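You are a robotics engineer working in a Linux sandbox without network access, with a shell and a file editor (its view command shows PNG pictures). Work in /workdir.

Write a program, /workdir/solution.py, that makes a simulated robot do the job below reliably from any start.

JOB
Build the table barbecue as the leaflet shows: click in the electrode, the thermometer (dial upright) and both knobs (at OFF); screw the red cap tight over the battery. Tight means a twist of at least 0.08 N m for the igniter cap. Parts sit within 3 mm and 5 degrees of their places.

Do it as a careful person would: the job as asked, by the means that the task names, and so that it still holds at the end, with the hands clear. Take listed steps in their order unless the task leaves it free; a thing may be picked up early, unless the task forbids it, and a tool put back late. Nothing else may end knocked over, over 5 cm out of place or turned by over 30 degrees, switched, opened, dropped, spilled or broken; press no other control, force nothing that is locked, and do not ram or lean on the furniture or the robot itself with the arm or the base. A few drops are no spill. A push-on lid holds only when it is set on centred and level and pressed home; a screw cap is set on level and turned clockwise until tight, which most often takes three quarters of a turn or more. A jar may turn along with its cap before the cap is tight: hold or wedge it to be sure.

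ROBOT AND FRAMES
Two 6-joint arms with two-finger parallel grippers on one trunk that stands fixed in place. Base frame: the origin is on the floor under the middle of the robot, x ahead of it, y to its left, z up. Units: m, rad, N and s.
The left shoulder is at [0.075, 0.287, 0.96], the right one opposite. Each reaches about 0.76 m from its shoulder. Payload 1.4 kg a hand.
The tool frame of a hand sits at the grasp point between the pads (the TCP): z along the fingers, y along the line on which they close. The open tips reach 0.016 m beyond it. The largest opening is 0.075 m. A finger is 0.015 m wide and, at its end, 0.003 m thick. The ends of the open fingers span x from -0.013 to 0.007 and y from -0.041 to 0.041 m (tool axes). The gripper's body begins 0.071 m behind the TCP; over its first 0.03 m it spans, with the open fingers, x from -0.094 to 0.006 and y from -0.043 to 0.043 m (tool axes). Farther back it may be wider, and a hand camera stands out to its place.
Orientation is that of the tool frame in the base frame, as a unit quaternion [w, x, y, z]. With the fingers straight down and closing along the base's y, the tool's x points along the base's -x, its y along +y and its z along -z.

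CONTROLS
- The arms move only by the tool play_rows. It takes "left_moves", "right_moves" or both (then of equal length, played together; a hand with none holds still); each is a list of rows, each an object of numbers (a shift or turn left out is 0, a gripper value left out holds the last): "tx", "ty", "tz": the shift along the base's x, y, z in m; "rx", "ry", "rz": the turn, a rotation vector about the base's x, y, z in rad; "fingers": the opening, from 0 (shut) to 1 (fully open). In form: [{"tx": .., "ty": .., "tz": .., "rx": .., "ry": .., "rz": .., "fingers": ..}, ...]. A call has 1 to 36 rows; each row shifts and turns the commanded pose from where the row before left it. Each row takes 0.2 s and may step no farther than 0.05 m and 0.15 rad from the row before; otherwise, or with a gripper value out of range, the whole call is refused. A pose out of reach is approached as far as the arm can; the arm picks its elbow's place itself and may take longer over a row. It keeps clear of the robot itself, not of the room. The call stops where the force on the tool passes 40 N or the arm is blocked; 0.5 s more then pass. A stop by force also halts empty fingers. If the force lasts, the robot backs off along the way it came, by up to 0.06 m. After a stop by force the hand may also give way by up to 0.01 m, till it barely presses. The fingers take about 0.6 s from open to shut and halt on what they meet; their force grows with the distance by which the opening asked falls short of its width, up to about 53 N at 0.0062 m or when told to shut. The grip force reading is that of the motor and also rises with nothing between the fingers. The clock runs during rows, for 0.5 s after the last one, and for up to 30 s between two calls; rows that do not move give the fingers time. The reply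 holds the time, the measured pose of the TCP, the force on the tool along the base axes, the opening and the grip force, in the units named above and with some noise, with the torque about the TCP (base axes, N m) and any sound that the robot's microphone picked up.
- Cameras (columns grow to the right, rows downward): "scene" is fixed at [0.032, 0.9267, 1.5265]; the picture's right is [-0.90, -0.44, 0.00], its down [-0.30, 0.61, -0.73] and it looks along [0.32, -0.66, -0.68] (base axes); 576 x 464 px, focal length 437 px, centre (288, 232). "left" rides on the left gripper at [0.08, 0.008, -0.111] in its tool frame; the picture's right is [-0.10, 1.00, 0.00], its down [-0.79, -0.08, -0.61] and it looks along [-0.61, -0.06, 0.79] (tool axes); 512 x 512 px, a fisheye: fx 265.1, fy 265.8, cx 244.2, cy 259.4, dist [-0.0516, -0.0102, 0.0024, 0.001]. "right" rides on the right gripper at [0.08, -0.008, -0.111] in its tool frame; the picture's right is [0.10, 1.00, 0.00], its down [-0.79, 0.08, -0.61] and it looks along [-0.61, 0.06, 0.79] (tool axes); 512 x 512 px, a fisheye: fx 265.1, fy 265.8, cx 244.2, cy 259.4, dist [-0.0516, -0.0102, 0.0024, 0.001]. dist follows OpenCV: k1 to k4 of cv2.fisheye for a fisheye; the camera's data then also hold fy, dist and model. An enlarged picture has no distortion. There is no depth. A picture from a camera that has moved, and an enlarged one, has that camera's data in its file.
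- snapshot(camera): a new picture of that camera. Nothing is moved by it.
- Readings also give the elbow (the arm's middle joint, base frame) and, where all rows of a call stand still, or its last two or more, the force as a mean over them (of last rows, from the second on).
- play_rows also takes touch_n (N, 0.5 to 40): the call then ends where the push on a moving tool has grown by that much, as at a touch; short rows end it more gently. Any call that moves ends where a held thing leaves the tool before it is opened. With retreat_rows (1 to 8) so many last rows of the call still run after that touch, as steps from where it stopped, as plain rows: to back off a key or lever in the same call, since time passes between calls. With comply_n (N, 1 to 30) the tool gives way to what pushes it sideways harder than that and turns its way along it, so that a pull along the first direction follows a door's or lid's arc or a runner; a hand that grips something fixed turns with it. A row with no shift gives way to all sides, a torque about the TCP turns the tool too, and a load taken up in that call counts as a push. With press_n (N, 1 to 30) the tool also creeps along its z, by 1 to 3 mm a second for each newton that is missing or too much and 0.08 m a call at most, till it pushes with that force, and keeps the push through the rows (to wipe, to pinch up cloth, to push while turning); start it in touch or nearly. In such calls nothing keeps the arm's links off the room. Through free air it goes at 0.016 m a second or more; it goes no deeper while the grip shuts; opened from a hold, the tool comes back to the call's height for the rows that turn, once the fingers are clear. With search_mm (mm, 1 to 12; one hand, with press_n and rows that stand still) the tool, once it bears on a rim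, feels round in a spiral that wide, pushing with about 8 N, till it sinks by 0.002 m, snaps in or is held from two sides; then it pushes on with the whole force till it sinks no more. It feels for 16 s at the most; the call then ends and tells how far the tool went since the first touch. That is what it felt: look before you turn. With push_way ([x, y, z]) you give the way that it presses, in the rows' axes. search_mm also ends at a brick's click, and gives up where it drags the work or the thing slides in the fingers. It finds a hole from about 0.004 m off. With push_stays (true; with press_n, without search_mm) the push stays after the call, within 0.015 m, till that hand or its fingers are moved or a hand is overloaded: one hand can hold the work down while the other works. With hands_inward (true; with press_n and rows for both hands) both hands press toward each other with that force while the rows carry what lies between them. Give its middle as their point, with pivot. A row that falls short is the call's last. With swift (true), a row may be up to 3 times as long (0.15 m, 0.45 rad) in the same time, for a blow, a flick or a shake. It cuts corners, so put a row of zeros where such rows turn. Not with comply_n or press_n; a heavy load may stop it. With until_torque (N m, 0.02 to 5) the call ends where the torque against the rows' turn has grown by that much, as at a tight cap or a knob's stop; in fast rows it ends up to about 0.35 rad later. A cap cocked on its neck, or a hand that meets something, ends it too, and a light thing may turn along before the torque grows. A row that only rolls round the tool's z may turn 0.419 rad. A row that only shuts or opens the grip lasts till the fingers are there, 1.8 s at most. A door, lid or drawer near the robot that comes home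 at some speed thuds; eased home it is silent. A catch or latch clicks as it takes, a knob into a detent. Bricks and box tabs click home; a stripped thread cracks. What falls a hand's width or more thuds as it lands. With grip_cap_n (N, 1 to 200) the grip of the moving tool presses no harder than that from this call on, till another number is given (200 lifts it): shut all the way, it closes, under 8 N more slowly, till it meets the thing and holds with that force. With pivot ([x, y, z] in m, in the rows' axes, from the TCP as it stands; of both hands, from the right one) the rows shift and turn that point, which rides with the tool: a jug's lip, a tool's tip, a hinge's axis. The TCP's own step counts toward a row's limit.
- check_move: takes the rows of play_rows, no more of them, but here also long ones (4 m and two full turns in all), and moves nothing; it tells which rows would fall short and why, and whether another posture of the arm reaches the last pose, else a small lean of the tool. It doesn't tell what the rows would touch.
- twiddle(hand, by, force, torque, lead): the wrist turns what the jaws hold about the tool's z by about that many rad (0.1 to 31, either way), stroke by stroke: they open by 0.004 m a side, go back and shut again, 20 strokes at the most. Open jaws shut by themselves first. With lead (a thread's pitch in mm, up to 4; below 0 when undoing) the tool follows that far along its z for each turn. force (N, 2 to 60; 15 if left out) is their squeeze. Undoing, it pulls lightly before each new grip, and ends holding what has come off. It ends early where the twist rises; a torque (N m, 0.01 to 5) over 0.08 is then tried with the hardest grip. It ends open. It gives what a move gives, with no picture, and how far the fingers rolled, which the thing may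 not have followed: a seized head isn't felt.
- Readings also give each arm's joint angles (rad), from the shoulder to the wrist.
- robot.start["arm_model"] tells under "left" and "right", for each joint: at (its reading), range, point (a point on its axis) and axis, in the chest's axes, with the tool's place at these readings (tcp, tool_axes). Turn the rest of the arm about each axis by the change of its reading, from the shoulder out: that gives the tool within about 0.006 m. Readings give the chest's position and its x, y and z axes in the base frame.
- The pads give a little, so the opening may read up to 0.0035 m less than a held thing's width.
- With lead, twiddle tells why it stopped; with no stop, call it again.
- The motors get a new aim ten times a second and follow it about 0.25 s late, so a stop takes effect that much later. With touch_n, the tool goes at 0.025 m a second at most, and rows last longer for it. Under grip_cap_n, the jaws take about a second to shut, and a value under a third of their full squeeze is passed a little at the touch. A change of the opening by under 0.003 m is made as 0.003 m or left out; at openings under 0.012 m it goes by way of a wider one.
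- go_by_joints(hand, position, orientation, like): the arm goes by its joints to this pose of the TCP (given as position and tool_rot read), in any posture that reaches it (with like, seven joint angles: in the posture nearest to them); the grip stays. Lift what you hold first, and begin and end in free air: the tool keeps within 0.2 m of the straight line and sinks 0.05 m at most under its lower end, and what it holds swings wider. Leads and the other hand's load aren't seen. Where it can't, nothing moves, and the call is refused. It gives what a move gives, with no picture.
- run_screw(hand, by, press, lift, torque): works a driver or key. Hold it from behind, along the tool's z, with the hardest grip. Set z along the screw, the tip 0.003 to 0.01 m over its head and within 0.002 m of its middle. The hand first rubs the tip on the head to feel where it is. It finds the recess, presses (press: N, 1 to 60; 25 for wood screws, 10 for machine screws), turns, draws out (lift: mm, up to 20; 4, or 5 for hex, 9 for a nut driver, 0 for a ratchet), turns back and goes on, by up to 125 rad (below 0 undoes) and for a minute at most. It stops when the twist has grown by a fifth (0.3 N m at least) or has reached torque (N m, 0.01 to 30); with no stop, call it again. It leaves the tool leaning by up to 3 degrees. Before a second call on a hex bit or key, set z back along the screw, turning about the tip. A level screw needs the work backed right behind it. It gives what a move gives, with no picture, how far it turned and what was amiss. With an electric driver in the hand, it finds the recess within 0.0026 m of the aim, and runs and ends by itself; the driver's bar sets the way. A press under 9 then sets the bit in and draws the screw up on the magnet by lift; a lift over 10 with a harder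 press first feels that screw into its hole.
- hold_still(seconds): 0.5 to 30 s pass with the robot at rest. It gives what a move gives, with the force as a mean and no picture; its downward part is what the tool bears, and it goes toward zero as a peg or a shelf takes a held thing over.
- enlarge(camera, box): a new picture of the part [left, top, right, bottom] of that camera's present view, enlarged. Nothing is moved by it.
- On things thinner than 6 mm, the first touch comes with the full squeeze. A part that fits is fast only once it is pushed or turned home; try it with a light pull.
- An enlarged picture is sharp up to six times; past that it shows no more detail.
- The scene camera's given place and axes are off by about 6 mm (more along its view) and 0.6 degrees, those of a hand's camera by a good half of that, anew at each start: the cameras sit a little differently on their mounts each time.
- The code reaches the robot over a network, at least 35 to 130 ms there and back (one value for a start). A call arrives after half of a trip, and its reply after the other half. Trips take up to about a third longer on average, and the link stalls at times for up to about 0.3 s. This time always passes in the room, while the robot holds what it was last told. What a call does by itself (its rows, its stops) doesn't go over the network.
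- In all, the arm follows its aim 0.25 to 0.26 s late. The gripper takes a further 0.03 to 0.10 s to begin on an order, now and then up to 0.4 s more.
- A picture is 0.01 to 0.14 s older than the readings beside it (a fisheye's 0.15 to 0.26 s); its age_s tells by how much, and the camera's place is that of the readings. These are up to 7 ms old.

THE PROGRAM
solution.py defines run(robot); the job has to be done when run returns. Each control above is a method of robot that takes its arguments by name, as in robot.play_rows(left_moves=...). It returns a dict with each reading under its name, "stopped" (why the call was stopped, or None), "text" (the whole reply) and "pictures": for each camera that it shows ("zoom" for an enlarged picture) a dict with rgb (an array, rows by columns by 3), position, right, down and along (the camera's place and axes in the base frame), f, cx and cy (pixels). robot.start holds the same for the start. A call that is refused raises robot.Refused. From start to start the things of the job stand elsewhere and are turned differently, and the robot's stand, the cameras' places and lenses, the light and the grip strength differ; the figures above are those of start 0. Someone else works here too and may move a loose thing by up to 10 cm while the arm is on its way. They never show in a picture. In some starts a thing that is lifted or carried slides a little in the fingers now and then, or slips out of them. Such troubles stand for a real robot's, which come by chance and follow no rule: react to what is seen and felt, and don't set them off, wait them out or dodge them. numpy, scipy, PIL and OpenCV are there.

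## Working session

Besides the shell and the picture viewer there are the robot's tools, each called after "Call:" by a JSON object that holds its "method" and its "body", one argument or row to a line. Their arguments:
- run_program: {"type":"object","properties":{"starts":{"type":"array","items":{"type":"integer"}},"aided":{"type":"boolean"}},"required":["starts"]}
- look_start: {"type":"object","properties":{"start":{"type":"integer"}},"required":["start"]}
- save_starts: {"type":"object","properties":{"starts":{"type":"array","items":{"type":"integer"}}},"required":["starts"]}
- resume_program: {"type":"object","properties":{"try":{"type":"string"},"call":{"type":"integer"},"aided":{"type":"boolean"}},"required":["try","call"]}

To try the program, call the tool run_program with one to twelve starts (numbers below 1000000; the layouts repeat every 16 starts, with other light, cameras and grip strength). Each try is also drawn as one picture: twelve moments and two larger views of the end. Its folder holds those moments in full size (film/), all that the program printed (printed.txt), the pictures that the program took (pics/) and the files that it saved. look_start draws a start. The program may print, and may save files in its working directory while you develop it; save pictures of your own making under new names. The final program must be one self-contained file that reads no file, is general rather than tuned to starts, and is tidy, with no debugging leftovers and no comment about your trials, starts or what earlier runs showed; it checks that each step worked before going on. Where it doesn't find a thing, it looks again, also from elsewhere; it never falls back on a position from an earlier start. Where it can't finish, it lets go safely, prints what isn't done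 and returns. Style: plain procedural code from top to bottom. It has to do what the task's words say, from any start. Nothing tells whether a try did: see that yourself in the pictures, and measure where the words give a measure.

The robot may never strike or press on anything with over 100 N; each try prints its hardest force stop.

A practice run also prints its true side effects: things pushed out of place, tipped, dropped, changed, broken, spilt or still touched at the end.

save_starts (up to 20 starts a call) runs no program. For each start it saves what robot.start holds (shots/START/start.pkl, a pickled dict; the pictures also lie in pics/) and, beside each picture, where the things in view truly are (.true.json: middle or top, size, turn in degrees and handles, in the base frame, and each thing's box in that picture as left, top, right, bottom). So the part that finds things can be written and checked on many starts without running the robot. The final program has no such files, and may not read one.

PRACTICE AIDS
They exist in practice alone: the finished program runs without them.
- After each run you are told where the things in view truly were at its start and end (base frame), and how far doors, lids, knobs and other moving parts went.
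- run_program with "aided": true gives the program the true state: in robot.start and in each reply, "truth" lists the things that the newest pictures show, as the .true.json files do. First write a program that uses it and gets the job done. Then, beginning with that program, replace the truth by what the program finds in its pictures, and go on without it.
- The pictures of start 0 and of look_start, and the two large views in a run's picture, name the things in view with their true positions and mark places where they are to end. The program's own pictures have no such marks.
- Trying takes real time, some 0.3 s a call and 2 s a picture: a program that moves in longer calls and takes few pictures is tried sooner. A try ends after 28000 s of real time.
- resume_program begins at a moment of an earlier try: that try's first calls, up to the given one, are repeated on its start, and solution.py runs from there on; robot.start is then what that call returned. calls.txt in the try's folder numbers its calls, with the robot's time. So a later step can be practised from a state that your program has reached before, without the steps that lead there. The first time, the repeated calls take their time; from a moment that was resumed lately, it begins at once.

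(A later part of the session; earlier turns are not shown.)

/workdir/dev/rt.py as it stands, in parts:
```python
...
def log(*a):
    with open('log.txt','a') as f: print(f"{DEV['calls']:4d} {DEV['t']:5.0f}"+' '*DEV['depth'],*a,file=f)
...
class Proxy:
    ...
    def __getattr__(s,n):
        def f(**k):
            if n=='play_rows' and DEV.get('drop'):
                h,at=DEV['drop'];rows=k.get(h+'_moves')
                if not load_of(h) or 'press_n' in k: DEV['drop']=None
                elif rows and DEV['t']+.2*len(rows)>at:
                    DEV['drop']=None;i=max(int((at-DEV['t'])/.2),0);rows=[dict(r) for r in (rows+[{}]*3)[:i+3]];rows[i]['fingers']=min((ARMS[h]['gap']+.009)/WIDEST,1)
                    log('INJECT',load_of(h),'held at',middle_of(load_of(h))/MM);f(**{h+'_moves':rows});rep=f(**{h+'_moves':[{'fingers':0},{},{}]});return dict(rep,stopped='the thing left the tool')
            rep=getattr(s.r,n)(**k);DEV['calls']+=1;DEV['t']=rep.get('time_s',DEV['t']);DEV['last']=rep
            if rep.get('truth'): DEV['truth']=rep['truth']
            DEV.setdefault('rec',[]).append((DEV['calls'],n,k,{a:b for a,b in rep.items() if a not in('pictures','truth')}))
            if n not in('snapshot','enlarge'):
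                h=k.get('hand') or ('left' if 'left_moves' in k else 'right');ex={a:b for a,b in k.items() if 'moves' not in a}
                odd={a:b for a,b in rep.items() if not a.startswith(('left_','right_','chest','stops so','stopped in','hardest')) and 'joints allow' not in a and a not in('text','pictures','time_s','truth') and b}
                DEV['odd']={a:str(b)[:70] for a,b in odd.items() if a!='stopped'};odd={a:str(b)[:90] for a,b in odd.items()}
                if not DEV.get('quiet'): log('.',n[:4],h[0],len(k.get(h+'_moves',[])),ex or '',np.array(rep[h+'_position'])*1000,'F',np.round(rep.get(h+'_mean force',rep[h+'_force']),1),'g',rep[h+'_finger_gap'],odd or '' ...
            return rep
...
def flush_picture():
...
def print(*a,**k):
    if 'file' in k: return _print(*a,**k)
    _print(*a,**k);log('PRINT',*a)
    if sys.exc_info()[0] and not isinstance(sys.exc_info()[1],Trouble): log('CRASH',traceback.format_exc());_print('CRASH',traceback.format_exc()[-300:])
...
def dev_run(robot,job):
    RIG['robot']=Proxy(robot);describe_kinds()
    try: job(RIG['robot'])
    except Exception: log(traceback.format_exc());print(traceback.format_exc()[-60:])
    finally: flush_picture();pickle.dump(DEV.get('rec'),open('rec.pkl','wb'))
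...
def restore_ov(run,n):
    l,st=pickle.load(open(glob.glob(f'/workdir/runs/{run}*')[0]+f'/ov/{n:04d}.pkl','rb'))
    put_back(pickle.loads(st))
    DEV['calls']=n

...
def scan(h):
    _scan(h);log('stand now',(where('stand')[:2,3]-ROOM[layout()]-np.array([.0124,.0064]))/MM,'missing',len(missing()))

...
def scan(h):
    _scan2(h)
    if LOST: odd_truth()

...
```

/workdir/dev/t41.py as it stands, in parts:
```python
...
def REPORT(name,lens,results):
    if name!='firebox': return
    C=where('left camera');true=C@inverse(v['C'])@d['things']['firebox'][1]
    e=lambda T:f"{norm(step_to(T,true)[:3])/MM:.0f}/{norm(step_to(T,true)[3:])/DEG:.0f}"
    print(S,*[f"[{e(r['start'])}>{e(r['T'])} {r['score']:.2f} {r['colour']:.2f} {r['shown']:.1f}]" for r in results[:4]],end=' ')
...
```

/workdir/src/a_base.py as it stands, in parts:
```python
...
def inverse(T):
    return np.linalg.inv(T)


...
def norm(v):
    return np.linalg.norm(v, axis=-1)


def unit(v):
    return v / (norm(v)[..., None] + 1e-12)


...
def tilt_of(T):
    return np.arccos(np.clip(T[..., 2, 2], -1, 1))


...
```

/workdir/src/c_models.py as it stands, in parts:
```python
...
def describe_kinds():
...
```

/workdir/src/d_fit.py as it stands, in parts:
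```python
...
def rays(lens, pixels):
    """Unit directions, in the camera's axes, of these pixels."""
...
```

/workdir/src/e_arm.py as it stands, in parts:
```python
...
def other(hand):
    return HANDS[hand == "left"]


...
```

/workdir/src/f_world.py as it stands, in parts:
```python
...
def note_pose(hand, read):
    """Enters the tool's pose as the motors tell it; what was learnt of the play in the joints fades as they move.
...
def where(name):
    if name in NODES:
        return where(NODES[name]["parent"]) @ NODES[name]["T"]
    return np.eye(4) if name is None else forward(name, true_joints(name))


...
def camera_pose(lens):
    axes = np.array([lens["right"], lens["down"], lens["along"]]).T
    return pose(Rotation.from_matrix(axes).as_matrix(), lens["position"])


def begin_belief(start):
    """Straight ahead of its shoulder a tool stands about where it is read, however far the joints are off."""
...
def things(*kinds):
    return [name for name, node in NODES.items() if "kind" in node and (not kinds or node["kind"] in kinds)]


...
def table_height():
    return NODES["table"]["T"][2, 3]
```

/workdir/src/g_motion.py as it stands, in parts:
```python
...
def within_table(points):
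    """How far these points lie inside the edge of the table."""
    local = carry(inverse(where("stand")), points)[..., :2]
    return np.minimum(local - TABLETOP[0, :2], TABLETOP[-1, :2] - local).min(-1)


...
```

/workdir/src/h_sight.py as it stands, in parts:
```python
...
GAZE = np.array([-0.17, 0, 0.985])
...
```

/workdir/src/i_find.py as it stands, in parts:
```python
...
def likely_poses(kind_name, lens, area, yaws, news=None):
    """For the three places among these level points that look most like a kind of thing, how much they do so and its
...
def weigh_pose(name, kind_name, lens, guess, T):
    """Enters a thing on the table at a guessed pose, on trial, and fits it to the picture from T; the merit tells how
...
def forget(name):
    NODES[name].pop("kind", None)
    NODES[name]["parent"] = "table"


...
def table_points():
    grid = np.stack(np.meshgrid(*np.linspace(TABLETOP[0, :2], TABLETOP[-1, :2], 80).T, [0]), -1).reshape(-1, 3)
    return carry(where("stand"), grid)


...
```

View /workdir/v/a.png

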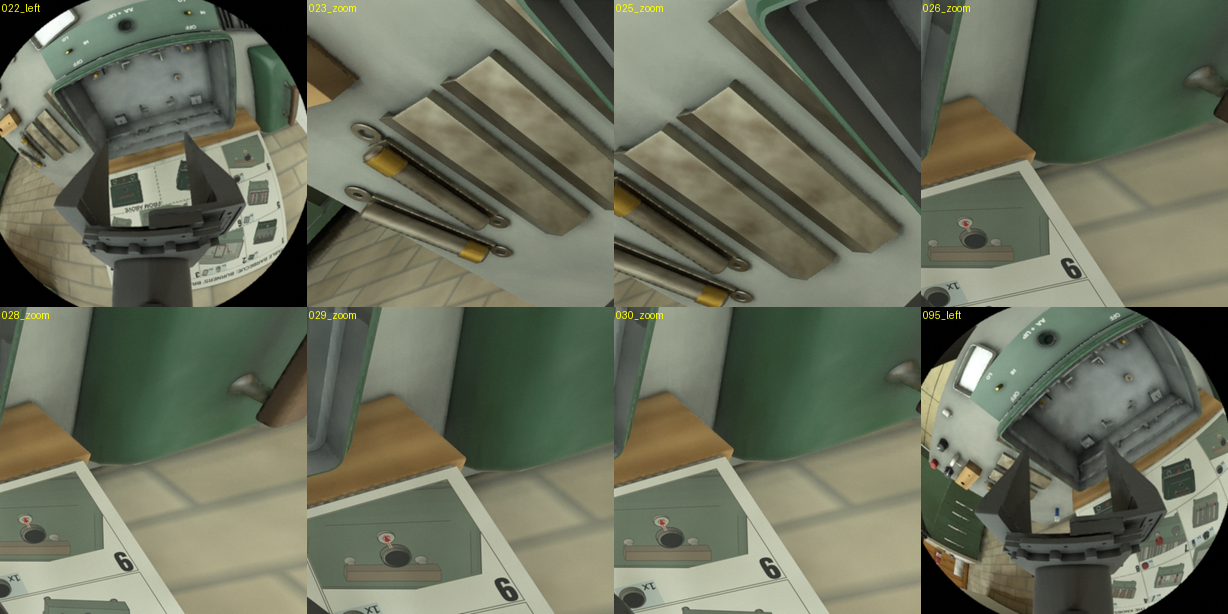

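```bash
cd /workdir; cat src/h_sight.py; cat > /tmp/a.py <<'E'
exec(open('/workdir/dev/rt.py').read())
import json
P='/workdir/runs/057_start112/pics/'
m=json.load(open(P+'000_left.json'));
st=pickle.load(open('/workdir/shots/0/start.pkl','rb'));describe_kinds();begin_belief(st)
for n in ('092','095','099','104','107','111','115','119','124','129','134'):
    d=json.load(open(P+n+'_left.json'));C=camera_pose(d);T=C@inverse(ARMS['left']['mount']);v=T[:3,:3]@GAZE;print(n,(C[:3,3]+v*(0.746-C[2,3])/v[2])/MM)
E
python /tmp/a.py
```

```text
# ---------------------------------------------------------------- looking at things that are known

KNOCKED = doubt(7, 0, 0, 2)
GAZE = np.array([-0.17, 0, 0.985])
PLATE_MESH = solid([block(30, 0, 125, 430, 780, 840, "hand")])
LINK_MESH = solid([block(0, 0, 36, 36, -30, 290, "hand")])


def picture(hand, around=None):
    """A new picture of a hand's camera, enlarged about these points if any are given."""
    camera = hand + " camera"
    pixels = project(ARMS[hand]["lens"], carry(inverse(where(camera)), around if around is not None else np.zeros((1, 3))))
    middle, half = (pixels.max(0) + pixels.min(0)) / 2, max(np.ptp(pixels, axis=0).max() / 2 + 10, 45)
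    if around is None or half > 150:
        lens = RIG["robot"].snapshot(camera=hand)["pictures"][hand]
    else:
        box = np.r_[np.clip(middle - half, 0, 472), np.clip(middle + half, 40, 512)]
        lens = RIG["robot"].enlarge(camera=hand, box=[int(v) for v in box])["pictures"]["zoom"] | {"box": box}
    return dict(lens, hand=hand, q=ARMS[hand]["q"], gap=ARMS[hand]["gap"])


def in_the_way(*apart):
    """The meshes that may hide something, with their poses."""
    meshes = [(kind_of(name)["mesh"], where(name)) for name in things() if name not in apart] + [(PLATE_MESH, np.eye(4))]
    for hand in HANDS:
        q = true_joints(hand)
        joints, swing = arm_chain(hand, q)[0], rot_z(SIDE[hand] * q[0])
        meshes += [(hand_at(ARMS[hand]["gap"])["mesh"], where(hand)), (LINK_MESH, pose(swing @ rot_y(q[1]), joints[1])),
                   (LINK_MESH, pose(swing @ rot_y(q[1] + q[2]), joints[2]) @ shift(-0.06, 0, 0))]
    return meshes


def camera_on(name, lens):
    """The frame from which a thing is seen in a picture. For a long thing in the camera's own hand that is a little off
    the camera: the distance at which it seems to be is wrong by the same amount as long as the grip lasts."""
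    return lens["hand"] + (" grip camera" if holder_of(name) == lens["hand"] and is_long(name) else " camera")


def outlook(name, lens):
    """Where a picture was taken from and what may hide a thing in it; for a picture that was kept, as it was then."""
    return lens.get("outlook") or (where(camera_on(name, lens)), in_the_way(name))


def mesh_error(name, camera):
    """A mesh that is a little too large or too small is seen at a wrong distance."""
    share = 0.005 if camera.endswith("grip camera") else 0.012
    return np.c_[doubt(0.15, 0.15, 0.15, 0.15), np.r_[share * (middle_of(name) - where(camera)[:3, 3]), 0, 0, 0]]


def set_grip_camera(name, hand):
    offset = carry(inverse(where(hand + " camera")), middle_of(name))
    set_node(hand + " grip camera", hand + " camera", np.eye(4), np.r_[0.011 * offset, 0, 0, 0][:, None])


def sight(name, lens, T, spread, tries, enough=0.58):
    """Fits a thing to a picture, from this pose and then from others about it, without changing the belief."""
    (C, others), facts = outlook(name, lens), kind_of(name)

    def better(result):
        return result if result["score"] > best["score"] + 0.005 and result["count"] > 0.6 * first["count"] else best

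    best = first = fit(lens, C, facts["mesh"], T, spread, others)
    if tries == 1 or first["count"] < 40:
        return best
    for step in np.random.default_rng(0).standard_normal((tries - 1, 6)) @ spread.T:
        if best["score"] < enough:
            best = better(fit(lens, C, facts["mesh"], nudge(T, step), spread * 0.7, others))
    for _ in range(3):
        before = best
        for echo in () if holder_of(name) else facts["echoes"]:
            best = better(fit(lens, C, facts["mesh"], best["T"] @ echo, spread * 0.3, others, 2))
        if best is before:
            break
    return best


def wanderings(name, boldness, score):
    """The ways in which a thing may have moved unnoticed, each with the gain in score and the number of edge points
    that it takes to show it. A held thing swings between the pads, or slides up or down, more readily than it moves
    in any other way; the firebox stays where it is unless it is knocked."""
    wander = NODES[name]["wander"] * boldness
    if holder_of(name):
        slide = np.r_[4 * MM * where(holder_of(name))[2, :3] * (1, 0.2, 1), 0, 0, 0]
        count, gain = 100 * is_long(name), 0.2 if NODES[name]["kind"] == "grate" else 0.13
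        return [(1.5 * wander[:, 4:5], 0.05, 50), (np.c_[slide, 0.25 * wander], 0.07, max(count, 50)), (wander, gain, count)]
    knocked = [(KNOCKED, 0.1, 150)] if name == "firebox" and score < 0.58 else []
    return [(wander, 0.06 if NODES[name]["seat"] is None else 0.1, 0)] + knocked


def sunk(name, T):
    """Whether a seated thing at this pose would reach down into what it sits on."""
    node = NODES[name]
    return node["seat"] is not None and carry(inverse(where(node["parent"]) @ node["seat"]) @ T,
                                              kind_of(name)["mesh"]["points"])[:, 2].min() < -1.8 * MM


def observe(name, lens, boldness=1.0, tries=5, least=0.45):
    """Corrects the belief by a thing in a picture; None if too little of it is in view, else whether it was there.

    Only a clearly better fit shows that the thing has wandered; then what was known of its pose is given up."""
    camera, turn = camera_on(name, lens), both(where(NODES[name]["parent"])[:3, :3])
    known, error = spread_against(name, camera), mesh_error(name, camera)
    cov = known @ known.T + error @ error.T
    result = first = sight(name, lens, where(name), root_of(cov), 1)
    if first["count"] < 40:
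        return None
    wandered, best = None, first["score"]
    for wander, gain, count in wanderings(name, boldness, best) if best < 0.66 or tries > 9 else ():
        wide = sight(name, lens, where(name), root_of(cov + turn @ wander @ wander.T @ turn.T), tries, 0.58 if tries < 10 else 1)
        step, shown = step_to(where(name), wide["T"]), min(wide["count"] / first["count"], 1)
        far = step @ wide["info"] @ np.linalg.solve(np.eye(6) + cov @ wide["info"], step) > 20
        merit = wide["score"] * (shown ** 0.4 if holder_of(name) else 1) - (gain if far else 0.01)
        if merit > best and shown > 0.6:
            if not far or wide["count"] > count and (wide["score"] > first["score"] + 0.2 or not sunk(name, wide["T"])):
                result, wandered, best = wide, wander if far else None, merit
    if result["score"] < least * (0.8 if name == "hood" or holder_of(name) and NODES[name]["kind"] == "grate" else 1):
        return False
    if wandered is not None:
        loosen(name, wandered)
    take_fit(name, camera, result, error)
    return True


def share_in_view(name, lens, meshes=None):
    """How much of a thing is in the picture and not behind these meshes, or else behind anything."""
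    back, dots = inverse(where(lens["hand"] + " camera")), kind_of(name)["shell"]["dots"]
    X = carry(back @ where(name), dots[::1 + len(dots) // 60])
    depth = first_hits(unit(X), [(mesh, back @ T) for mesh, T in meshes or in_the_way(name)])[0]
    return np.mean(in_picture(lens, project(lens, X)) & (X[:, 2] > 0) & (depth > norm(X) - 5 * MM))


def take_bearings(lens):
    """Corrects the belief by the firebox; where that is not seen in its place, the arm's calibration is doubted.

    Tells whether it was there, or None if too little of it shows."""
    hand, camera = lens["hand"], lens["hand"] + " camera"
    share = share_in_view("firebox", lens) if things("firebox") else 0
    if share < 0.15:
        return None
    if calibrated(hand):
        seen = observe("firebox", lens)
        if seen or share < 0.35:
            return seen or None
    kept, places = BELIEF["cov"].copy(), ARMS[hand]["places"][ZEROS]
    BELIEF["cov"][places, places] += (0.3 * ZERO_ERROR) ** 2
    loosen(camera, doubt(1, 1, 0.2, 0.2))
    if observe("firebox", lens, tries=16, least=0.5):
        return True
    BELIEF["cov"] = kept
    return False if share > 0.35 else None


def calibrated(hand):
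    return bool(norm(spread_against("table", hand + " camera")[3:5]).max() < DEG)


def corners_of(name):
    body = kind_of(name)["shell"]
    return carry(where(name), np.stack(np.meshgrid(*zip(body["low"], body["high"])), -1).reshape(-1, 3))


def find_own_fingers(hand, lens):
    camera = hand + " camera"
    result = fit(lens, where(camera), solid(finger_pieces(ARMS[hand]["gap"])), where(hand),
                 spread_against(hand, camera), [(solid(WRIST_PIECES[:2]), where(hand))], 5)
    if result["score"] > 0.45:
        take_fit(hand, camera, result, doubt(0.3, 0.3, 0.3, 0.3))
    return result["score"]


def view_of(hand, point, turn=0.0, distances=(0.3, 0.26, 0.22, 0.34)):
    """A free pose of the tool from which its camera sees this point, as nearly from above as may be."""
    bodies = obstacles() + [(SLAB, raised(where("table"), 0.11))]
    heading = np.arctan2(*(point - arm_base(hand))[1::-1]) + turn
    for pitch, distance in itertools.product(np.arange(0, 1, 0.1), distances):
        R = pointing(heading, pitch)
        T = pose(R, point - R @ (ARMS[hand]["mount"][:3, 3] + distance * GAZE))
        q = joints_for(hand, T)
        if arm_room(hand, q) > 0.12 and clearance(arm_dots(hand, [q]), bodies, 0.04)[0] > 0.03:
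            return T
    raise Trouble("no view of it")


092 [447.3 187.6 746. ]
095 [464.1 159.9 746. ]
099 [320.4  70.2 746. ]
104 [499.6 199.5 746. ]
107 [488.6 187.6 746. ]
111 [490.5 207.2 746. ]
115 [487.2 184.9 746. ]
119 [483.8 213.3 746. ]
124 [476.6 189.3 746. ]
129 [478.9 209.8 746. ]
134 [474.8 193.2 746. ]
```

```bash
cd /workdir; cat > dev/t104.py <<'E'
# replay one scan of a built run: RUN widepic  (state from a harness run's ov pkl)
exec(open('/workdir/dev/rt.py').read())
describe_kinds();os.makedirs('/tmp/r_start112',exist_ok=True);os.chdir('/tmp/r_start112');open('log.txt','w')
P='/workdir/runs/057_start112/pics/'
def pic(f):
    d=json.load(open(f[:-4]+'.json'));d['rgb']=cv2.imread(f)[...,::-1].copy()
    for k in('position','right','down','along'): d[k]=np.array(d[k])
    return d
restore_ov('058_start112',18)
l0,_=pickle.load(open('/workdir/runs/058_start112/ov/0018.pkl','rb'))
w=pic(P+'022_left.png')
read=camera_pose(w)@inverse(camera_pose(l0))@ARMS['left']['read'];ARMS['left']['read']=read;note_pose('left',read)
Z=[pic(P+f'0{n}_zoom.png') for n in(23,25,26,28,29,30)]
class R:
    Refused=Exception;start=None
    def snapshot(s,camera): return dict(pictures={camera:dict(w)})
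    def enlarge(s,camera,box):
        c=rays(w,np.array([[(box[0]+box[2])/2,(box[1]+box[3])/2]]))[0]
        z=max(Z,key=lambda z:unit(np.array([(256-z['cx'])/z['f'],(256-z['cy'])/z['f'],1]))@c);print(box,[z is a for a in Z].index(True));return dict(pictures=dict(zoom=dict(z)))
RIG['robot']=Proxy(R())
_find=find_one
def find_one(n,k,l,p):
    r=_find(n,k,l,p)
    if r: log('GOT',n,where(n)[:3,3]/MM,tilt_of(where(n))/DEG,'dist',norm(where(n)[:3,3]-where('left camera')[:3,3]))
    return r
scan('left');flush_picture()
E
python dev/t104.py >/dev/null; grep -E " Z |GOT|electrode" /tmp/r_start112/log.txt; cat src/i_gone.py
```

```text
  19     0 GOT firebox [508.9 203.5 739.8] 0.0013958235650662766 dist 0.330800245000829
  20     0 cand tent 1 20 Z m 1.19 s 0.81 c 0.94 b 0.53 v 1.00 err 4 0
  20     0 GOT tent 1 [ 545.3 -140.2  739.6] 0.009831624717326112 dist 0.4986036442003223
  21     0 cand tent 2 21 Z m 1.20 s 0.82 c 0.93 b 0.58 v 1.00 err 3 0
  21     0 GOT tent 2 [539.6 -69.8 739.8] 0.013252783152316133 dist 0.4485141965879806
  22     0 cand thermometer 22 Z m -0.00 s 0.00 c -1.00 b -1.00 v 0.00 err 286 104
  22     0 cand electrode 19 W m 0.74 s 0.63 c 0.41 b -0.18 v 0.96 err 99 155
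  23     0 cand electrode 23 Z m -0.00 s 0.00 c -1.00 b -1.00 v 0.00 err 99 155
  23     0 cand electrode 19 W m 0.52 s 0.50 c 0.35 b -0.38 v 0.95 err 169 80
  24     0 cand electrode 24 Z m -0.00 s 0.00 c -1.00 b -1.00 v 0.00 err 169 80
  24     0 cand electrode 19 W m 0.54 s 0.41 c 0.53 b -0.30 v 1.00 err 137 89
  25     0 cand electrode 25 Z m -0.00 s 0.00 c -1.00 b -1.00 v 0.00 err 137 89
# ---------------------------------------------------------------- finding what has fallen or was moved

ASIDES = np.array([(0, 0, 0), (0, 0.09, 0), (0, -0.09, 0), (-0.08, 0, 0), (0.05, 0.05, 0)])
BETWEEN_VIEWS = doubt(1, 1, 0.4, 0.4)
TIPPED = {"cup": (90, 180), "burner": (97, -97), "tent": (153.6,), "knob": (100, 180), "cap": (90, 180)}


def fallen_guesses(name, lens, area):
    """Likely poses of a thing that lies any way up over these points of the table, on it or on top of other things."""
    kind_name, news, places = name.split()[0], unexplained(lens), []
    bodies = [(kind_of(thing)["shell"], where(thing)) for thing in things()]
    for height in (0, 0.03, 0.065, 0.1, 0.16):
        borne = clearance(area[:, None] + (height - 0.01) * UP, bodies, 1) < size_of(kind_name) / 3
        level = (area + height * UP)[borne | (height == 0)]
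        if len(level):
            places += likely_poses(kind_name, lens, level, np.arange(0, 360, 10) * DEG, news)
    return [T for _, group in sorted(places, key=lambda place: -place[0])[:4] for T in group]


def sharpest(name, T, view):
    """Of the pictures from one place, the last that shows the whole thing, or else the first."""
    points = carry(T, kind_of(name)["mesh"]["points"])
    return next((lens for lens in view[::-1] if in_picture(lens, project(lens, carry(inverse(lens["outlook"][0]), points))).all()),
                view[0])


def resting_like(name, T):
    """The poses at rest on the table, right way up or not, of a thing that is seen about this pose."""
    facts, kind_name, poses = kind_of(name), NODES[name]["kind"], []
    length = np.cross(UP, T[:3, 2]) if is_round(kind_name) else T[:3, 1]
    for tilt in [tilt_of(rest) for rest in facts["rests"]] + list(np.radians(TIPPED.get(kind_name, ()))):
        for half in (0, np.pi)[:1 + (kind_name in ("burner", "hood") or abs(np.sin(tilt)) > 0.1)]:
            S = spin(np.arctan2(-length[0], length[1]) + half) @ pose(rot_y(tilt))
            place = carry(inverse(where("table")), middle_of(name, T)) - middle_of(name, S)
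            poses.append(where("table") @ shift(*place[:2], -carry(S, facts["mesh"]["points"])[:, 2].min()) @ S)
    return poses


def weigh_fallen(name, T, views, at_rest=False):
    """Fits a thing to pictures from several places in turn; its rank also counts how many edges it explains, and that
    it lies askew only where something props it."""
    ray = np.r_[0.06 * (middle_of(name, T) - views[0][0]["outlook"][0][:3, 3]), 0, 0, 0]
    spread = doubt(4, 0.7, 0.5, 5) if at_rest else doubt(2 + 12 * size_of(NODES[name]["kind"]), 2, 9, 5)
    spread = np.c_[lever(T[:3, 3] - middle_of(name, T)) @ spread, ray * (not at_rest)]
    cov, floor, readings = spread @ spread.T, BETWEEN_VIEWS @ BETWEEN_VIEWS.T, []
    for view in views * 2:
        result = sight(name, sharpest(name, T, view), T, root_of(cov + floor), 2, 0.62)
        if result["count"] > 20:
            gain = cov @ np.linalg.solve(np.eye(6) + result["info"] @ floor, result["info"])
            T, cov = result["T"], np.linalg.solve(np.eye(6) + gain, cov) * 1.5
    for view in views:
        lens = sharpest(name, T, view)
        result = sight(name, lens, T, BETWEEN_VIEWS, 1)
        colour, _, shown = colour_match(name, lens, result["T"])
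        merit = result["score"] + 0.4 * colour + shape_bonus(name, lens, result)
        readings.append((merit, np.log(1 + result["count"] / 100), shown + 1e-3))
    merits, edges, shown = np.array(readings).T
    dots = carry(T, np.vstack([kind_of(name)["mesh"]["points"], kind_of(name)["shell"]["dots"]]))
    prop = clearance(dots, [(kind_of(thing)["shell"], where(thing)) for thing in things() if thing != name], 0.1)
    gap = min(prop, dots[:, 2].min() - table_height())
    merit = np.average(merits, weights=shown) - 10 * max(-gap - 0.004, gap - 0.015, 0) - max(0.5 - shown.mean(), 0)
    merit -= 0.1 * (not at_rest and prop > 0.01)
    return dict(T=T, merit=merit, rank=merit + 0.3 * edges.mean() + (0.1 if at_rest else 0.03 * (prop < 4 * MM)))


def enter_fallen(name, T):
    """Enters a thing at the pose found, or at rest on the table if it is all but there."""
    T, facts = inverse(where("table")) @ T, kind_of(name)
    low = carry(T, facts["mesh"]["points"])[:, 2].min()
    rest = min(facts["rests"], key=lambda rest: abs(tilt_of(rest) - tilt_of(T)))
    if low < 5 * MM and abs(tilt_of(rest) - tilt_of(T)) < np.interp(size_of(NODES[name]["kind"]), (0.04, 0.15), (0.15, 0.05)):
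        FALLEN.discard(name)
        R = rot(unit(np.cross(UP, T[:3, 2])) * (tilt_of(rest) - tilt_of(T))) @ T[:3, :3]
        set_node(name, "table", pose(R, (T[0, 3], T[1, 3], rest[2, 3])), doubt(2, 0.3, 0.1, 3), wander=WANDERS.get(name, ON_TABLE))
    else:
        FALLEN.add(name)
        set_node(name, "table", raised(T, max(-low, 0)), doubt(1.5, 1.5, 3, 3), wander=ASKEW)


def find_fallen(name, point):
    """Looks for a thing that may lie any way up near this point, and settles its pose by pictures from three places."""
    kind_name, hand, views, pool = name.split()[0], HANDS[int(point[1] < -0.03)], [], []
    area = table_points()[norm(table_points() - point) < 0.17]
    for aside in ASIDES:
        if len(views) == 3 or len(views) == 2 and not pool:
            break
        try:
            travel(hand, view_of(hand, point + aside, distances=(0.26, 0.22, 0.3, 0.34)))
        except Trouble:
            continue
        lens = look_about(hand)
        note_table_tone(lens, table_points())
        guesses, view = fallen_guesses(name, lens, area), [dict(lens, outlook=outlook(name, lens))]
        set_node(name, "table", np.eye(4), ASKEW, kind=kind_name, seat=None)
        results = sorted((weigh_fallen(name, T, [view]) for T in guesses), key=lambda result: -result["rank"])
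        pool += [(result, view) for result in results[:6] if result["merit"] > 0.42]
        if pool:
            point = middle_of(name, max((result for result, _ in pool), key=lambda result: result["rank"])["T"])
            ball = point + (0.5 * size_of(kind_name) + 0.012) * np.vstack([np.eye(3), -np.eye(3)])
            view.append(dict(picture(hand, ball), outlook=view[0]["outlook"]))
        views.append(view)
        forget(name)
    if pool and len(views) > 1:
        NODES[name]["kind"] = kind_name
        best = max((weigh_fallen(name, result["T"], sorted(views, key=lambda view: view is not own)) for result, own in pool),
                   key=lambda result: result["rank"])
        best = max([best] + [weigh_fallen(name, T, views, True) for T in resting_like(name, best["T"])],
                   key=lambda result: result["rank"])
        REPORT_FALLEN(name, best, views, pool)
        enter_fallen(name, best["T"]) if best["merit"] > (0.7 if kind_name == "tent" else 0.62) else forget(name)


def search(wanted):
    """Looks for what has gone from its place: about that place first, then, if it is wanted now, all over the table."""
    back_off(busy_hand())
    RIG["surveyed"] = False
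    for name in sorted(LOST, key=lambda name: name not in FALLEN):
        point = LOST[name]
        for turn, nearer in ((0, 0), (0.6, 0.05), (-0.6, -0.05)) * (name not in FALLEN):
            if name in missing():
                scan_from(HANDS[int(point[1] < -0.03)], point - (nearer, 0, 0), turn)
        if name in missing() and name.split()[0] in SEATS:
            find_fallen(name, point)
        del LOST[name]
    survey((0.2,), wanted)
    for _, x, y, _ in VIEWS:
        for name in set(missing()) & set(wanted) - {"firebox"}:
            find_fallen(name, carry(where("stand"), np.array([x, y, 0.03])))
    survey((-0.3, 0.7), wanted)
    RIG["surveyed"] = True
```

```bash
cd /workdir; cat > dev/t105.py <<'E'
exec(open('/workdir/dev/rt.py').read())
rows=[]
for run in sorted(glob.glob('/workdir/runs/05[0-9]*')+glob.glob('/workdir/runs/04[6-9]*')):
    if not os.path.exists(run+'/cands.pkl'): continue
    for c in pickle.load(open(run+'/cands.pkl','rb')) or []:
        k=c['name'].split()[0]
        if not c['zoom'] or k=='rack' or not os.path.exists(f"{run}/ov/{c['n']:04d}.pkl"): continue
        l,_=pickle.load(open(f"{run}/ov/{c['n']:04d}.pkl",'rb'))
        d=c['T'][:3,3]-l['position'];rows.append((k,run[14:],c['n'],norm(d),np.degrees(np.arccos(unit(d)@l['along'])),np.degrees(np.arcsin(-unit(d)[2])),c['merit'],c['score'],c['colour'],c['bare'],c['e']))
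pickle.dump(rows,open('/tmp/cands.pkl','wb'))
for k in STOCK:
    R=[r for r in rows if r[0]==k];th=MERITS.get(k,.65)
    good=[r for r in R if r[-1]<20 and r[6]>th];bad=sorted([r for r in R if r[-1]>=20],key=lambda r:-r[6])
    if not R: continue
    print(k,len(good),'merit',np.round(np.percentile([r[6] for r in good],[0,10,50]),2).tolist(),'dist',np.round(np.percentile([r[3] for r in good],[50,75,90,100]),2).tolist(),'bare min %.2f'%min(r[9] for r in good),'| false',len(bad))
    for r in bad[:4]: print('    ',r[1],r[2],'d %.2f off %.0f elev %.0f m %.2f s %.2f c %.2f b %.2f e %.0f'%r[3:])
E
python dev/t105.py
```

```text
grate 56 merit [0.71, 0.87, 1.01] dist [0.33, 0.35, 0.36, 0.38] bare min -0.35 | false 1
     046_start52 8 d 0.36 off 55 elev 61 m 0.74 s 0.48 c 0.73 b -0.09 e 39
tent 84 merit [0.9, 1.02, 1.12] dist [0.46, 0.49, 0.53, 0.6] bare min -0.30 | false 57
     049_start57 23 d 0.39 off 33 elev 55 m 0.68 s 0.31 c 0.92 b 0.03 e 332
     049_start57 37 d 0.36 off 52 elev 75 m 0.65 s 0.36 c 0.90 b -0.27 e 555
     049_start57 24 d 0.49 off 31 elev 40 m 0.63 s 0.26 c 0.99 b -0.07 e 327
     049_start63 22 d 0.37 off 56 elev 48 m 0.63 s 0.45 c 0.82 b -0.50 e 374
burner 55 merit [0.76, 0.8, 0.9] dist [0.56, 0.59, 0.63, 0.69] bare min -0.28 | false 5
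     051_start72 23 d 0.68 off 12 elev 27 m 0.76 s 0.63 c 0.73 b -0.53 e 21
     052_start80 38 d 0.40 off 11 elev 55 m 0.46 s 0.30 c 0.41 b 0.19 e 195
     046_start52 14 d 0.62 off 15 elev 26 m 0.33 s 0.25 c 0.41 b -0.27 e 24
     052_start79 48 d 0.28 off 61 elev 58 m 0.31 s 0.25 c 0.56 b -0.56 e 161
cup 26 merit [0.58, 0.66, 0.75] dist [0.36, 0.39, 0.42, 0.49] bare min -0.13 | false 24
     052_start79 16 d 0.42 off 51 elev 45 m 0.65 s 0.63 c 0.05 b 0.02 e 203
     048_start58 8 d 0.42 off 41 elev 38 m 0.59 s 0.53 c 0.14 b 0.36 e 230
     049_start63 11 d 0.50 off 36 elev 38 m 0.57 s 0.50 c 0.16 b 0.40 e 344
     046_start52 15 d 0.48 off 9 elev 32 m 0.55 s 0.50 c 0.12 b 0.60 e 281
knob 55 merit [0.95, 1.05, 1.13] dist [0.43, 0.49, 0.56, 0.6] bare min 0.22 | false 9
     048_start59 39 d 0.31 off 51 elev 72 m 0.49 s 0.31 c 0.47 b -0.03 e 694
     053_start82 45 d 0.33 off 46 elev 87 m 0.41 s 0.31 c 0.24 b 0.27 e 550
     052_start73 42 d 0.31 off 51 elev 82 m 0.39 s 0.24 c 0.36 b 0.36 e 399
     053_start82 46 d 0.32 off 43 elev 89 m 0.38 s 0.28 c 0.26 b 0.28 e 574
cap 27 merit [1.06, 1.16, 1.22] dist [0.34, 0.49, 0.61, 0.67] bare min -0.32 | false 1
     049_start61 25 d 0.66 off 13 elev 30 m 1.09 s 0.73 c 0.99 b -0.12 e 20
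thermometer 22 merit [0.79, 0.81, 0.91] dist [0.34, 0.42, 0.47, 0.51] bare min -0.20 | false 128
     050_start66 59 d 0.30 off 51 elev 70 m 0.82 s 0.80 c 0.06 b 0.27 e 22
     052_start80 64 d 0.30 off 31 elev 83 m 0.62 s 0.74 c -0.29 b 0.72 e 103
     050_start64 51 d 0.30 off 30 elev 83 m 0.60 s 0.71 c -0.28 b 0.75 e 104
     050_start64 45 d 0.48 off 32 elev 37 m 0.60 s 0.50 c 0.26 b -0.01 e 454
battery 27 merit [0.67, 0.82, 0.92] dist [0.44, 0.49, 0.54, 0.58] bare min -0.22 | false 4
     050_start64 18 d 0.58 off 20 elev 30 m 1.00 s 0.76 c 0.60 b 0.57 e 24
     046_start53 19 d 0.56 off 12 elev 29 m 0.79 s 0.51 c 0.69 b 0.04 e 38
     053_start96 30 d 0.59 off 19 elev 30 m 0.51 s 0.40 c 0.28 b 0.56 e 28
     058_start112 30 d 0.55 off 19 elev 30 m 0.49 s 0.39 c 0.25 b 0.37 e 28
electrode 26 merit [0.67, 0.68, 0.87] dist [0.39, 0.44, 0.44, 0.46] bare min 0.60 | false 66
     053_start84 21 d 0.38 off 57 elev 49 m 0.81 s 0.74 c 0.18 b 0.61 e 23
     049_start57 15 d 0.36 off 52 elev 49 m 0.67 s 0.44 c 0.59 b 0.24 e 150
     052_start81 28 d 0.45 off 25 elev 41 m 0.67 s 0.33 c 0.85 b 0.31 e 77
     049_start63 18 d 0.36 off 56 elev 60 m 0.66 s 0.48 c 0.45 b 0.14 e 143
```

```bash
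cd /workdir; python - <<'E'
import pickle,numpy as np
rows=pickle.load(open('/tmp/cands.pkl','rb'))
for k in('electrode','cup','battery'):
    R=[r for r in rows if r[0]==k]
    print(k,'TRUE',' '.join('%.2f/%.2f'%(r[6],r[9]) for r in sorted(R,key=lambda r:r[6]) if r[-1]<30)[:330])
    print(k,'FALSE',' '.join('%.2f/%.2f/%.2f'%(r[6],r[9],r[7]) for r in sorted(R,key=lambda r:-r[6]) if r[-1]>=30)[:330])
E
cat >> dev/t104.py <<'E'
z=Z[5];z['hand']='left';z['box']=[0,0,1,1];z['gap']=ARMS['left']['gap']
forget('electrode') if 'electrode' in things() else 0
C=where('left camera');v=C[:3,:3]@np.array([(256-z['cx'])/z['f'],(256-z['cy'])/z['f'],1]);p=C[:3,3]+v*(table_height()-C[2,3])/v[2];print('P',p/MM,norm(p-C[:3,3]),within_table(p),file=sys.stderr)
w['hand']='left';pts=table_points();pts=pts[norm(pts-p)<.06]
for top,g in likely_poses('electrode',w,pts,np.arange(0,360,10)*DEG):
    for T in g:
        r=weigh_pose('electrode','electrode',w,T,T);s=weigh_pose('electrode','electrode',z,T,r['T']);_print(r['T'][:3,3]/MM,'W %.2f Z m %.2f s %.2f c %.2f b %.2f'%(r['merit'],s['merit'],s['score'],s['colour'],s['bare']),file=sys.stderr);forget('electrode')
E
python dev/t104.py >/dev/null
```

```text
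electrode TRUE 0.32/0.51 0.57/0.64 0.67/0.77 0.68/0.62 0.68/0.75 0.68/0.68 0.74/0.60 0.76/0.77 0.77/0.75 0.78/0.69 0.81/0.61 0.84/0.71 0.85/0.64 0.86/0.77 0.86/0.60 0.86/0.77 0.88/0.73 0.88/0.75 0.89/0.76 0.89/0.77 0.90/0.76 0.91/0.71 0.92/0.68 0.94/0.66 0.94/0.67 0.94/0.77 0.96/0.71 1.00/0.65 1.00/0.70
electrode FALSE 0.67/0.24/0.44 0.67/0.31/0.33 0.66/0.14/0.48 0.65/0.43/0.44 0.63/0.24/0.46 0.60/0.42/0.37 0.59/-0.06/0.40 0.57/0.26/0.36 0.56/-0.02/0.38 0.56/-0.84/0.46 0.56/0.11/0.34 0.55/0.16/0.35 0.53/-0.05/0.40 0.53/0.45/0.19 0.52/0.30/0.30 0.51/-0.17/0.42 0.49/-0.19/0.31 0.49/-0.01/0.40 0.49/-0.08/0.36 0.49/0.45/0.23 0.49/-0.13/0.36 0.48/0
cup TRUE 0.58/-0.13 0.65/0.40 0.66/0.65 0.66/-0.10 0.70/0.43 0.70/0.06 0.70/0.74 0.71/0.45 0.72/0.67 0.72/0.41 0.73/0.59 0.73/0.27 0.74/0.29 0.75/-0.02 0.77/0.58 0.77/0.29 0.79/0.61 0.79/0.02 0.80/0.10 0.81/0.12 0.82/0.45 0.82/0.04 0.83/0.54 0.85/0.23 0.86/0.16 0.89/0.10
cup FALSE 0.65/0.02/0.63 0.59/0.36/0.53 0.57/0.40/0.50 0.55/0.60/0.50 0.54/-0.31/0.57 0.53/0.33/0.49 0.53/-0.06/0.54 0.52/0.47/0.49 0.47/0.41/0.49 0.45/-0.07/0.50 0.43/-0.55/0.51 0.43/0.46/0.52 0.39/0.57/0.41 0.38/-0.35/0.43 0.38/-0.41/0.46 0.37/0.43/0.40 0.35/0.54/0.41 0.33/-0.58/0.63 0.33/-0.05/0.34 0.30/-0.29/0.36 0.29/0.10/0.30 0.27/-
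battery TRUE 0.49/0.37 0.51/0.56 0.57/0.19 0.67/0.23 0.67/0.49 0.76/0.63 0.85/0.69 0.86/0.73 0.87/0.65 0.88/0.55 0.89/0.19 0.91/0.71 0.91/0.66 0.91/0.63 0.91/0.38 0.91/0.29 0.92/-0.20 0.92/0.66 0.94/0.24 0.95/0.66 0.96/0.51 0.96/0.73 0.96/-0.03 0.97/0.24 0.98/0.31 1.00/0.57 1.00/0.68 1.01/0.68 1.01/-0.22 1.05/0.61 1.07/0.75
battery FALSE 0.79/0.04/0.51P [785.2 547.7 739.6] 0.5961665513077895 0.008614966960772852
[795.8 579.5 742.4] W 0.20 Z m 0.09 s 0.34 c -0.04 b -0.77
[796.9 558.1 741.9] W 0.16 Z m -0.10 s 0.27 c -0.36 b -0.75
[787.2 540.1 742.3] W 0.27 Z m 0.14 s 0.41 c -0.07 b -0.82
[790.3 557.8 740.2] W 0.08 Z m -0.05 s 0.30 c -0.25 b -0.82
[798.8 558.2 743.1] W 0.12 Z m -0.01 s 0.30 c -0.20 b -0.77
[782.7 532.2 745.2] W 0.24 Z m 0.12 s 0.40 c -0.09 b -0.83
[787.7 548.2 741.8] W 0.22 Z m 0.02 s 0.34 c -0.23 b -0.74
[794.6 554.4 743.8] W 0.13 Z m 0.05 s 0.37 c -0.18 b -0.82
[795.2 520.9 741.4] W 0.34 Z m 0.01 s 0.38 c -0.47 b -0.58
[779.9 523.3 738.5] W 0.24 Z m 0.04 s 0.48 c -0.62 b -0.65
[792.4 586.3 746.5] W 0.08 Z m 0.07 s 0.30 c 0.04 b -0.83
[782.7 614.1 739.7] W -0.20 Z m -0.27 s 0.31 c -1.00 b -0.59
[782.1 587.7 740.3] W -0.12 Z m -0.19 s 0.27 c -0.55 b -0.82
```

Call:
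{"method": "save_starts", "body": {
  "starts": [112]
}}

```text
shots/112: start.pkl, pics/000_scene.true.json, pics/000_right.true.json, pics/000_left.true.json
```

```bash
cd /workdir; cat > dev/replay_survey.py <<'E'
# replays the survey of a built run from its pictures: RUN (needs shots/S/start.pkl)
exec(open('/workdir/dev/rt.py').read())
run_=glob.glob(f'/workdir/runs/{sys.argv[1]}*')[0];S=run_.split('start')[-1]
os.makedirs('/tmp/r_start'+S,exist_ok=True);os.chdir('/tmp/r_start'+S);open('log.txt','w')
def pic(f):
    d=json.load(open(f[:-4]+'.json'));d['rgb']=cv2.imread(f)[...,::-1].copy();d['file']=os.path.basename(f)
    for k in('position','right','down','along'): d[k]=np.array(d[k])
    return d
files=[f for f in sorted(glob.glob(run_+'/pics/*.png')) if '/000_' not in f]
st=pickle.load(open(f'/workdir/shots/{S}/start.pkl','rb'))
class R:
    Refused=Exception;start=st;k=-1
    def nxt(s,cam): return next(i for i in range(s.k+1,len(files)) if files[i].endswith(cam+'.png'))
    def snapshot(s,camera):
        s.k=s.nxt(camera);s.w=pic(files[s.k]);log('PIC',s.w['file']);return dict(pictures={camera:dict(s.w)})
    def enlarge(s,camera,box):
        Z=[pic(f) for f in itertools.takewhile(lambda f:'zoom' in f,files[s.k+1:])]
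        g=np.stack(np.meshgrid(np.linspace(box[0],box[2],5),np.linspace(box[1],box[3],5)),-1).reshape(-1,2);d=rays(s.w,g);u=d[:,:2]/d[:,2:];c=(u.max(0)+u.min(0))/2
        e=[norm(np.array([(256-z['cx'])/z['f'],(256-z['cy'])/z['f']])-c)*z['f'] for z in Z]
        if not e or min(e)>150: log('NO ZOOM',box);return dict(pictures=dict(zoom=dict(s.w)))
        log('ZOOM',Z[np.argmin(e)]['file'],round(min(e)));return dict(pictures=dict(zoom=Z[np.argmin(e)]))
r=R()
def travel(h,aim,*a,**k):
    if aim is PARKED[h]: T=aim
    else: T=camera_pose(pic(files[r.nxt(h)]))@inverse(ARMS[h]['mount']);travel(other(h),PARKED[other(h)])
    ARMS[h]['read']=T;note_pose(h,T)
_find=find_one
def find_one(n,k,l,p):
    ok=_find(n,k,l,p)
    if ok: log('GOT',n,where(n)[:3,3]/MM,round(tilt_of(where(n))/DEG))
    return ok
def _assemble(): pass
def clear_hands(): pass
dev_run(r,whole)
E
python dev/replay_survey.py 057_start112; grep -E "PIC|ZOOM| Z |GOT|stand now|FOUND|LOSE|Error" /tmp/r_start112/log.txt | cut -c1-400 | head -70
```

```text
Not done: electrode, cup, burner, burner, tent, tent, tent, grate, grate, knob, knob, battery, cap, hood, thermometer
   0     0 PIC 020_scene.png
   1     0 GOT stand [730.2 215.2 739.2] 0
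   1     0 PIC 022_left.png
   2     0 GOT firebox [509.5 202.8 740. ] 0
   2     0 GOT hood [600.5 556.8 739.4] 0
   2     0 ZOOM 023_zoom.png 0
   3     0 cand tent 1 3 Z m 1.19 s 0.81 c 0.95 b 0.52 v 1.00 err 4 1
   3     0 GOT tent 1 [ 551.1 -140.7  739.1] 0
   3     0 ZOOM 025_zoom.png 0
   4     0 cand tent 2 4 Z m 1.20 s 0.82 c 0.94 b 0.58 v 1.00 err 3 0
   4     0 GOT tent 2 [545.2 -70.5 739.4] 0
   4     0 NO ZOOM [66, 0, 156, 86]
   5     0 cand thermometer 5 Z m 0.39 s 0.57 c -0.00 b -0.06 v 0.86 err 287 104
   5     0 ZOOM 028_zoom.png 9
   6     0 cand thermometer 6 Z m -0.00 s 0.62 c 0.11 b -0.35 v 0.77 err 803 38
   6     0 NO ZOOM [28, 26, 118, 116]
   7     0 cand electrode 7 Z m 0.65 s 0.57 c 0.20 b 0.05 v 0.96 err 97 158
   7     0 NO ZOOM [73, 0, 163, 80]
   8     0 cand electrode 8 Z m 0.57 s 0.52 c 0.13 b 0.14 v 0.95 err 169 79
   8     0 stand now [1.8 5.7] missing 13
   8     0 PIC 033_left.png
   9     0 ZOOM 034_zoom.png 12
  10     0 cand burner 1 10 Z m 0.83 s 0.61 c 0.63 b -0.08 v 1.00 err 3 0
  10     0 GOT burner 1 [ 576.5 -256.4  739.1] 0
  10     0 ZOOM 036_zoom.png 0
  11     0 cand burner 2 11 Z m 0.00 s 0.64 c 0.69 b 0.63 v 0.80 err 3 1
  11     0 ZOOM 037_zoom.png 5
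  12     0 cand knob 1 12 Z m 1.07 s 0.83 c 0.60 b 0.76 v 1.00 err 5 1
  12     0 GOT knob 1 [ 302.8 -158.9  739.1] 0
  12     0 ZOOM 038_zoom.png 6
  13     0 cand thermometer 13 Z m -1.03 s 0.31 c 0.00 b -0.16 v 0.91 err 197 73
  13     0 ZOOM 040_zoom.png 0
  14     0 cand battery 14 Z m 0.89 s 0.69 c 0.51 b 0.69 v 1.00 err 8 0
  14     0 GOT battery [ 733.2 -147.1  739.2] 0
  14     0 ZOOM 037_zoom.png 137
  15     0 cand electrode 15 Z m 0.81 s 0.54 c 0.68 b 0.07 v 1.00 err 180 102
  15     0 GOT electrode [ 343.5 -206.3  745.3] 90
  15     0 stand now [1.7 5.8] missing 9
  15     0 PIC 042_left.png
  16     0 ZOOM 043_zoom.png 0
  17     0 cand tent 3 17 Z m 1.07 s 0.68 c 0.97 b 0.47 v 0.95 err 4 1
  17     0 GOT tent 3 [498.6   6.9 736.9] 0
  17     0 ZOOM 045_zoom.png 0
  18     0 cand burner 2 18 Z m 0.97 s 0.69 c 0.70 b 0.65 v 1.00 err 5 1
  18     0 GOT burner 2 [ 529.1 -200.2  736.8] 0
  18     0 ZOOM 046_zoom.png 0
  19     0 cand cup 19 Z m 0.72 s 0.69 c 0.22 b -0.20 v 1.00 err 4 0
  19     0 GOT cup [299.4  84.8 736.9] 0
  19     0 ZOOM 047_zoom.png 6
  20     0 cand thermometer 20 Z m -0.05 s 0.56 c -0.23 b -0.35 v 0.86 err 131 56
  20     0 stand now [  0.8 -13.1] missing 6
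  20     0 PIC 050_left.png
  21     0 ZOOM 051_zoom.png 0
  22     0 cand grate 1 22 Z m 1.08 s 0.69 c 0.99 b 0.41 v 0.96 err 5 0
  22     0 GOT grate 1 [361.7 605.9 736.6] 0
  22     0 ZOOM 052_zoom.png 0
  23     0 cand grate 2 23 Z m 0.96 s 0.57 c 0.98 b 0.26 v 1.00 err 5 1
  23     0 GOT grate 2 [361.5 453.4 737.1] 0
  23     0 stand now [  0.3 -12.3] missing 4
  23     0 PIC 055_left.png
  24     0 NO ZOOM [110, 143, 200, 233]
  25     0 cand thermometer 25 Z m 0.00 s 0.65 c -0.39 b 0.37 v 0.80 err 652 173
  25     0 stand now [ -0.2 -12.2] missing 4
  25     0 PIC 062_right.png
  26     0 stand now [ -2.1 -10.1] missing 4
  26     0 PIC 068_right.png
  27     0 ZOOM 069_zoom.png 50
  28     0 cand rack 28 Z m 0.90 s 0.66 c 0.58 b 0.02 v 1.00 err nan nan
  28     0 GOT rack [ 410.9 -204.3  740.6] 0
  28     0 NO ZOOM [148, 0, 238, 77]
```

```bash
cd /workdir; sed -i 's/    ok=_find(n,k,l,p)/    ok=not(n==os.environ.get("NOT") and DEV["calls"]<4) and _find(n,k,l,p)/' dev/replay_survey.py; NOT=hood python dev/replay_survey.py 057_start112; grep -E "PIC|ZOOM| Z |GOT|stand now|FOUND|LOSE|Error" /tmp/r_start112/log.txt | cut -c1-400 | sed -n 5,24p
```

```text
Not done: electrode, cup, burner, burner, tent, tent, tent, grate, grate, knob, knob, battery, cap, hood, thermometer
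   2     0 ZOOM 023_zoom.png 0
   3     0 cand tent 1 3 Z m 1.19 s 0.81 c 0.95 b 0.53 v 1.00 err 4 1
   3     0 GOT tent 1 [ 545.1 -141.1  739.9] 0
   3     0 ZOOM 025_zoom.png 0
   4     0 cand tent 2 4 Z m 1.20 s 0.82 c 0.94 b 0.58 v 1.00 err 3 0
   4     0 GOT tent 2 [539.7 -70.8 740.1] 0
   4     0 NO ZOOM [69, 0, 159, 83]
   5     0 cand thermometer 5 Z m 0.45 s 0.57 c 0.04 b 0.22 v 0.86 err 292 103
   5     0 NO ZOOM [28, 25, 118, 115]
   6     0 cand electrode 6 Z m 0.68 s 0.60 c 0.19 b 0.11 v 0.96 err 98 158
   6     0 GOT electrode [332.   49.7 745.8] 90
   6     0 stand now [1.5 6. ] missing 13
   6     0 PIC 033_left.png
   7     0 ZOOM 036_zoom.png 0
   8     0 cand burner 1 8 Z m 0.34 s 0.29 c 0.46 b -0.45 v 1.00 err 31 38
   8     0 ZOOM 034_zoom.png 12
   9     0 cand burner 1 9 Z m 0.83 s 0.59 c 0.65 b -0.08 v 1.00 err 3 1
   9     0 GOT burner 1 [ 578.8 -256.   739.6] 0
   9     0 ZOOM 036_zoom.png 0
  10     0 cand burner 2 10 Z m 0.00 s 0.65 c 0.70 b 0.62 v 0.80 err 3 1
```

```bash
cd /workdir; python - <<'E'
import json,glob,numpy as np
for run in('057_start112','058_start112'):
    print(run,[ (f[-14:-5].strip('/s')[:5],np.round(np.array(json.load(open(f))['position'])*1000).astype(int).tolist()) for f in sorted(glob.glob(f'runs/{run}/pics/*.json')) if ('left' in f or 'right' in f) and '000_' not in f][:11])
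E
grep -n "stand now\|cand hood\|cand firebox\|cand stand" runs/058_start112/log.txt | head -20; grep -n "cand hood\|cand firebox\|cand stand" /tmp/r_start112/log.txt | head
```

```text
057_start112 [('022_l', [396, 219, 1048]), ('033_l', [484, 249, 1009]), ('042_l', [356, 112, 1027]), ('050_l', [306, 449, 1064]), ('055_l', [395, 434, 1021]), ('062_r', [378, -44, 1037]), ('068_r', [287, -111, 1062]), ('075_r', [405, -148, 1033]), ('079_r', [328, -227, 1043]), ('086_r', [418, -237, 1010]), ('092_l', [365, 174, 1060])]
058_start112 [('022_l', [402, 233, 1020]), ('031_l', [461, 253, 1018]), ('041_l', [317, 143, 1068]), ('049_l', [309, 453, 1068]), ('054_l', [391, 436, 1019]), ('061_r', [389, -21, 1004]), ('064_r', [288, -108, 1060]), ('071_r', [405, -148, 1031]), ('073_r', [328, -225, 1043]), ('078_r', [418, -242, 1009])]
15:  16    26 cand stand None W m 0.76 s 0.78 c 0.46 b -0.67 v 1.00 err nan nan
17:  18    29 cand firebox 18 W m 0.84 s 0.57 c 0.74 b -0.09 v 0.95 err 5 3
18:  18    29 cand hood 18 W m 0.09 s 0.20 c -0.01 b -0.35 v 0.85 err 41 2
19:  18    29 cand hood 18 W m 0.58 s 0.37 c 0.54 b -0.03 v 0.83 err 21 180
20:  18    29 cand hood 18 W m -0.00 s 0.08 c -0.16 b -0.70 v 0.47 err 168 176
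51:  23    29 stand now [1.2 6.3] missing 15
83:  31    52 stand now [1.3 6.2] missing 12
107:  37    66 stand now [ -2.4 -13.5] missing 8
111:  39    78 cand hood 39 W m 0.99 s 0.69 c 0.84 b -0.09 v 0.81 err 8 0
127:  41    78 stand now [ -2.3 -12.7] missing 5
141:  43    88 stand now [ -2.1 -12.1] missing 5
156:  48   106 stand now [ -2.6 -10.2] missing 5
182:  54   113 stand now [-0.3 -9. ] missing 2
193:  56   122 stand now [ 0.7 -8.4] missing 2
206:  60   125 stand now [ 0.1 -8.3] missing 0
214:  62   129 stand now [ 0.5 -8.6] missing 0
2:   1     0 cand stand None W m 0.76 s 0.78 c 0.45 b -0.67 v 1.00 err nan nan
5:   2     0 cand firebox 2 W m 0.80 s 0.53 c 0.66 b -0.01 v 0.96 err 8 3
44:   7     0 cand hood 7 W m -0.00 s 0.08 c -0.52 b -0.44 v 0.49 err 811 14
116:  18     0 cand hood 18 W m 1.02 s 0.72 c 0.83 b -0.10 v 0.82 err 8 0
```

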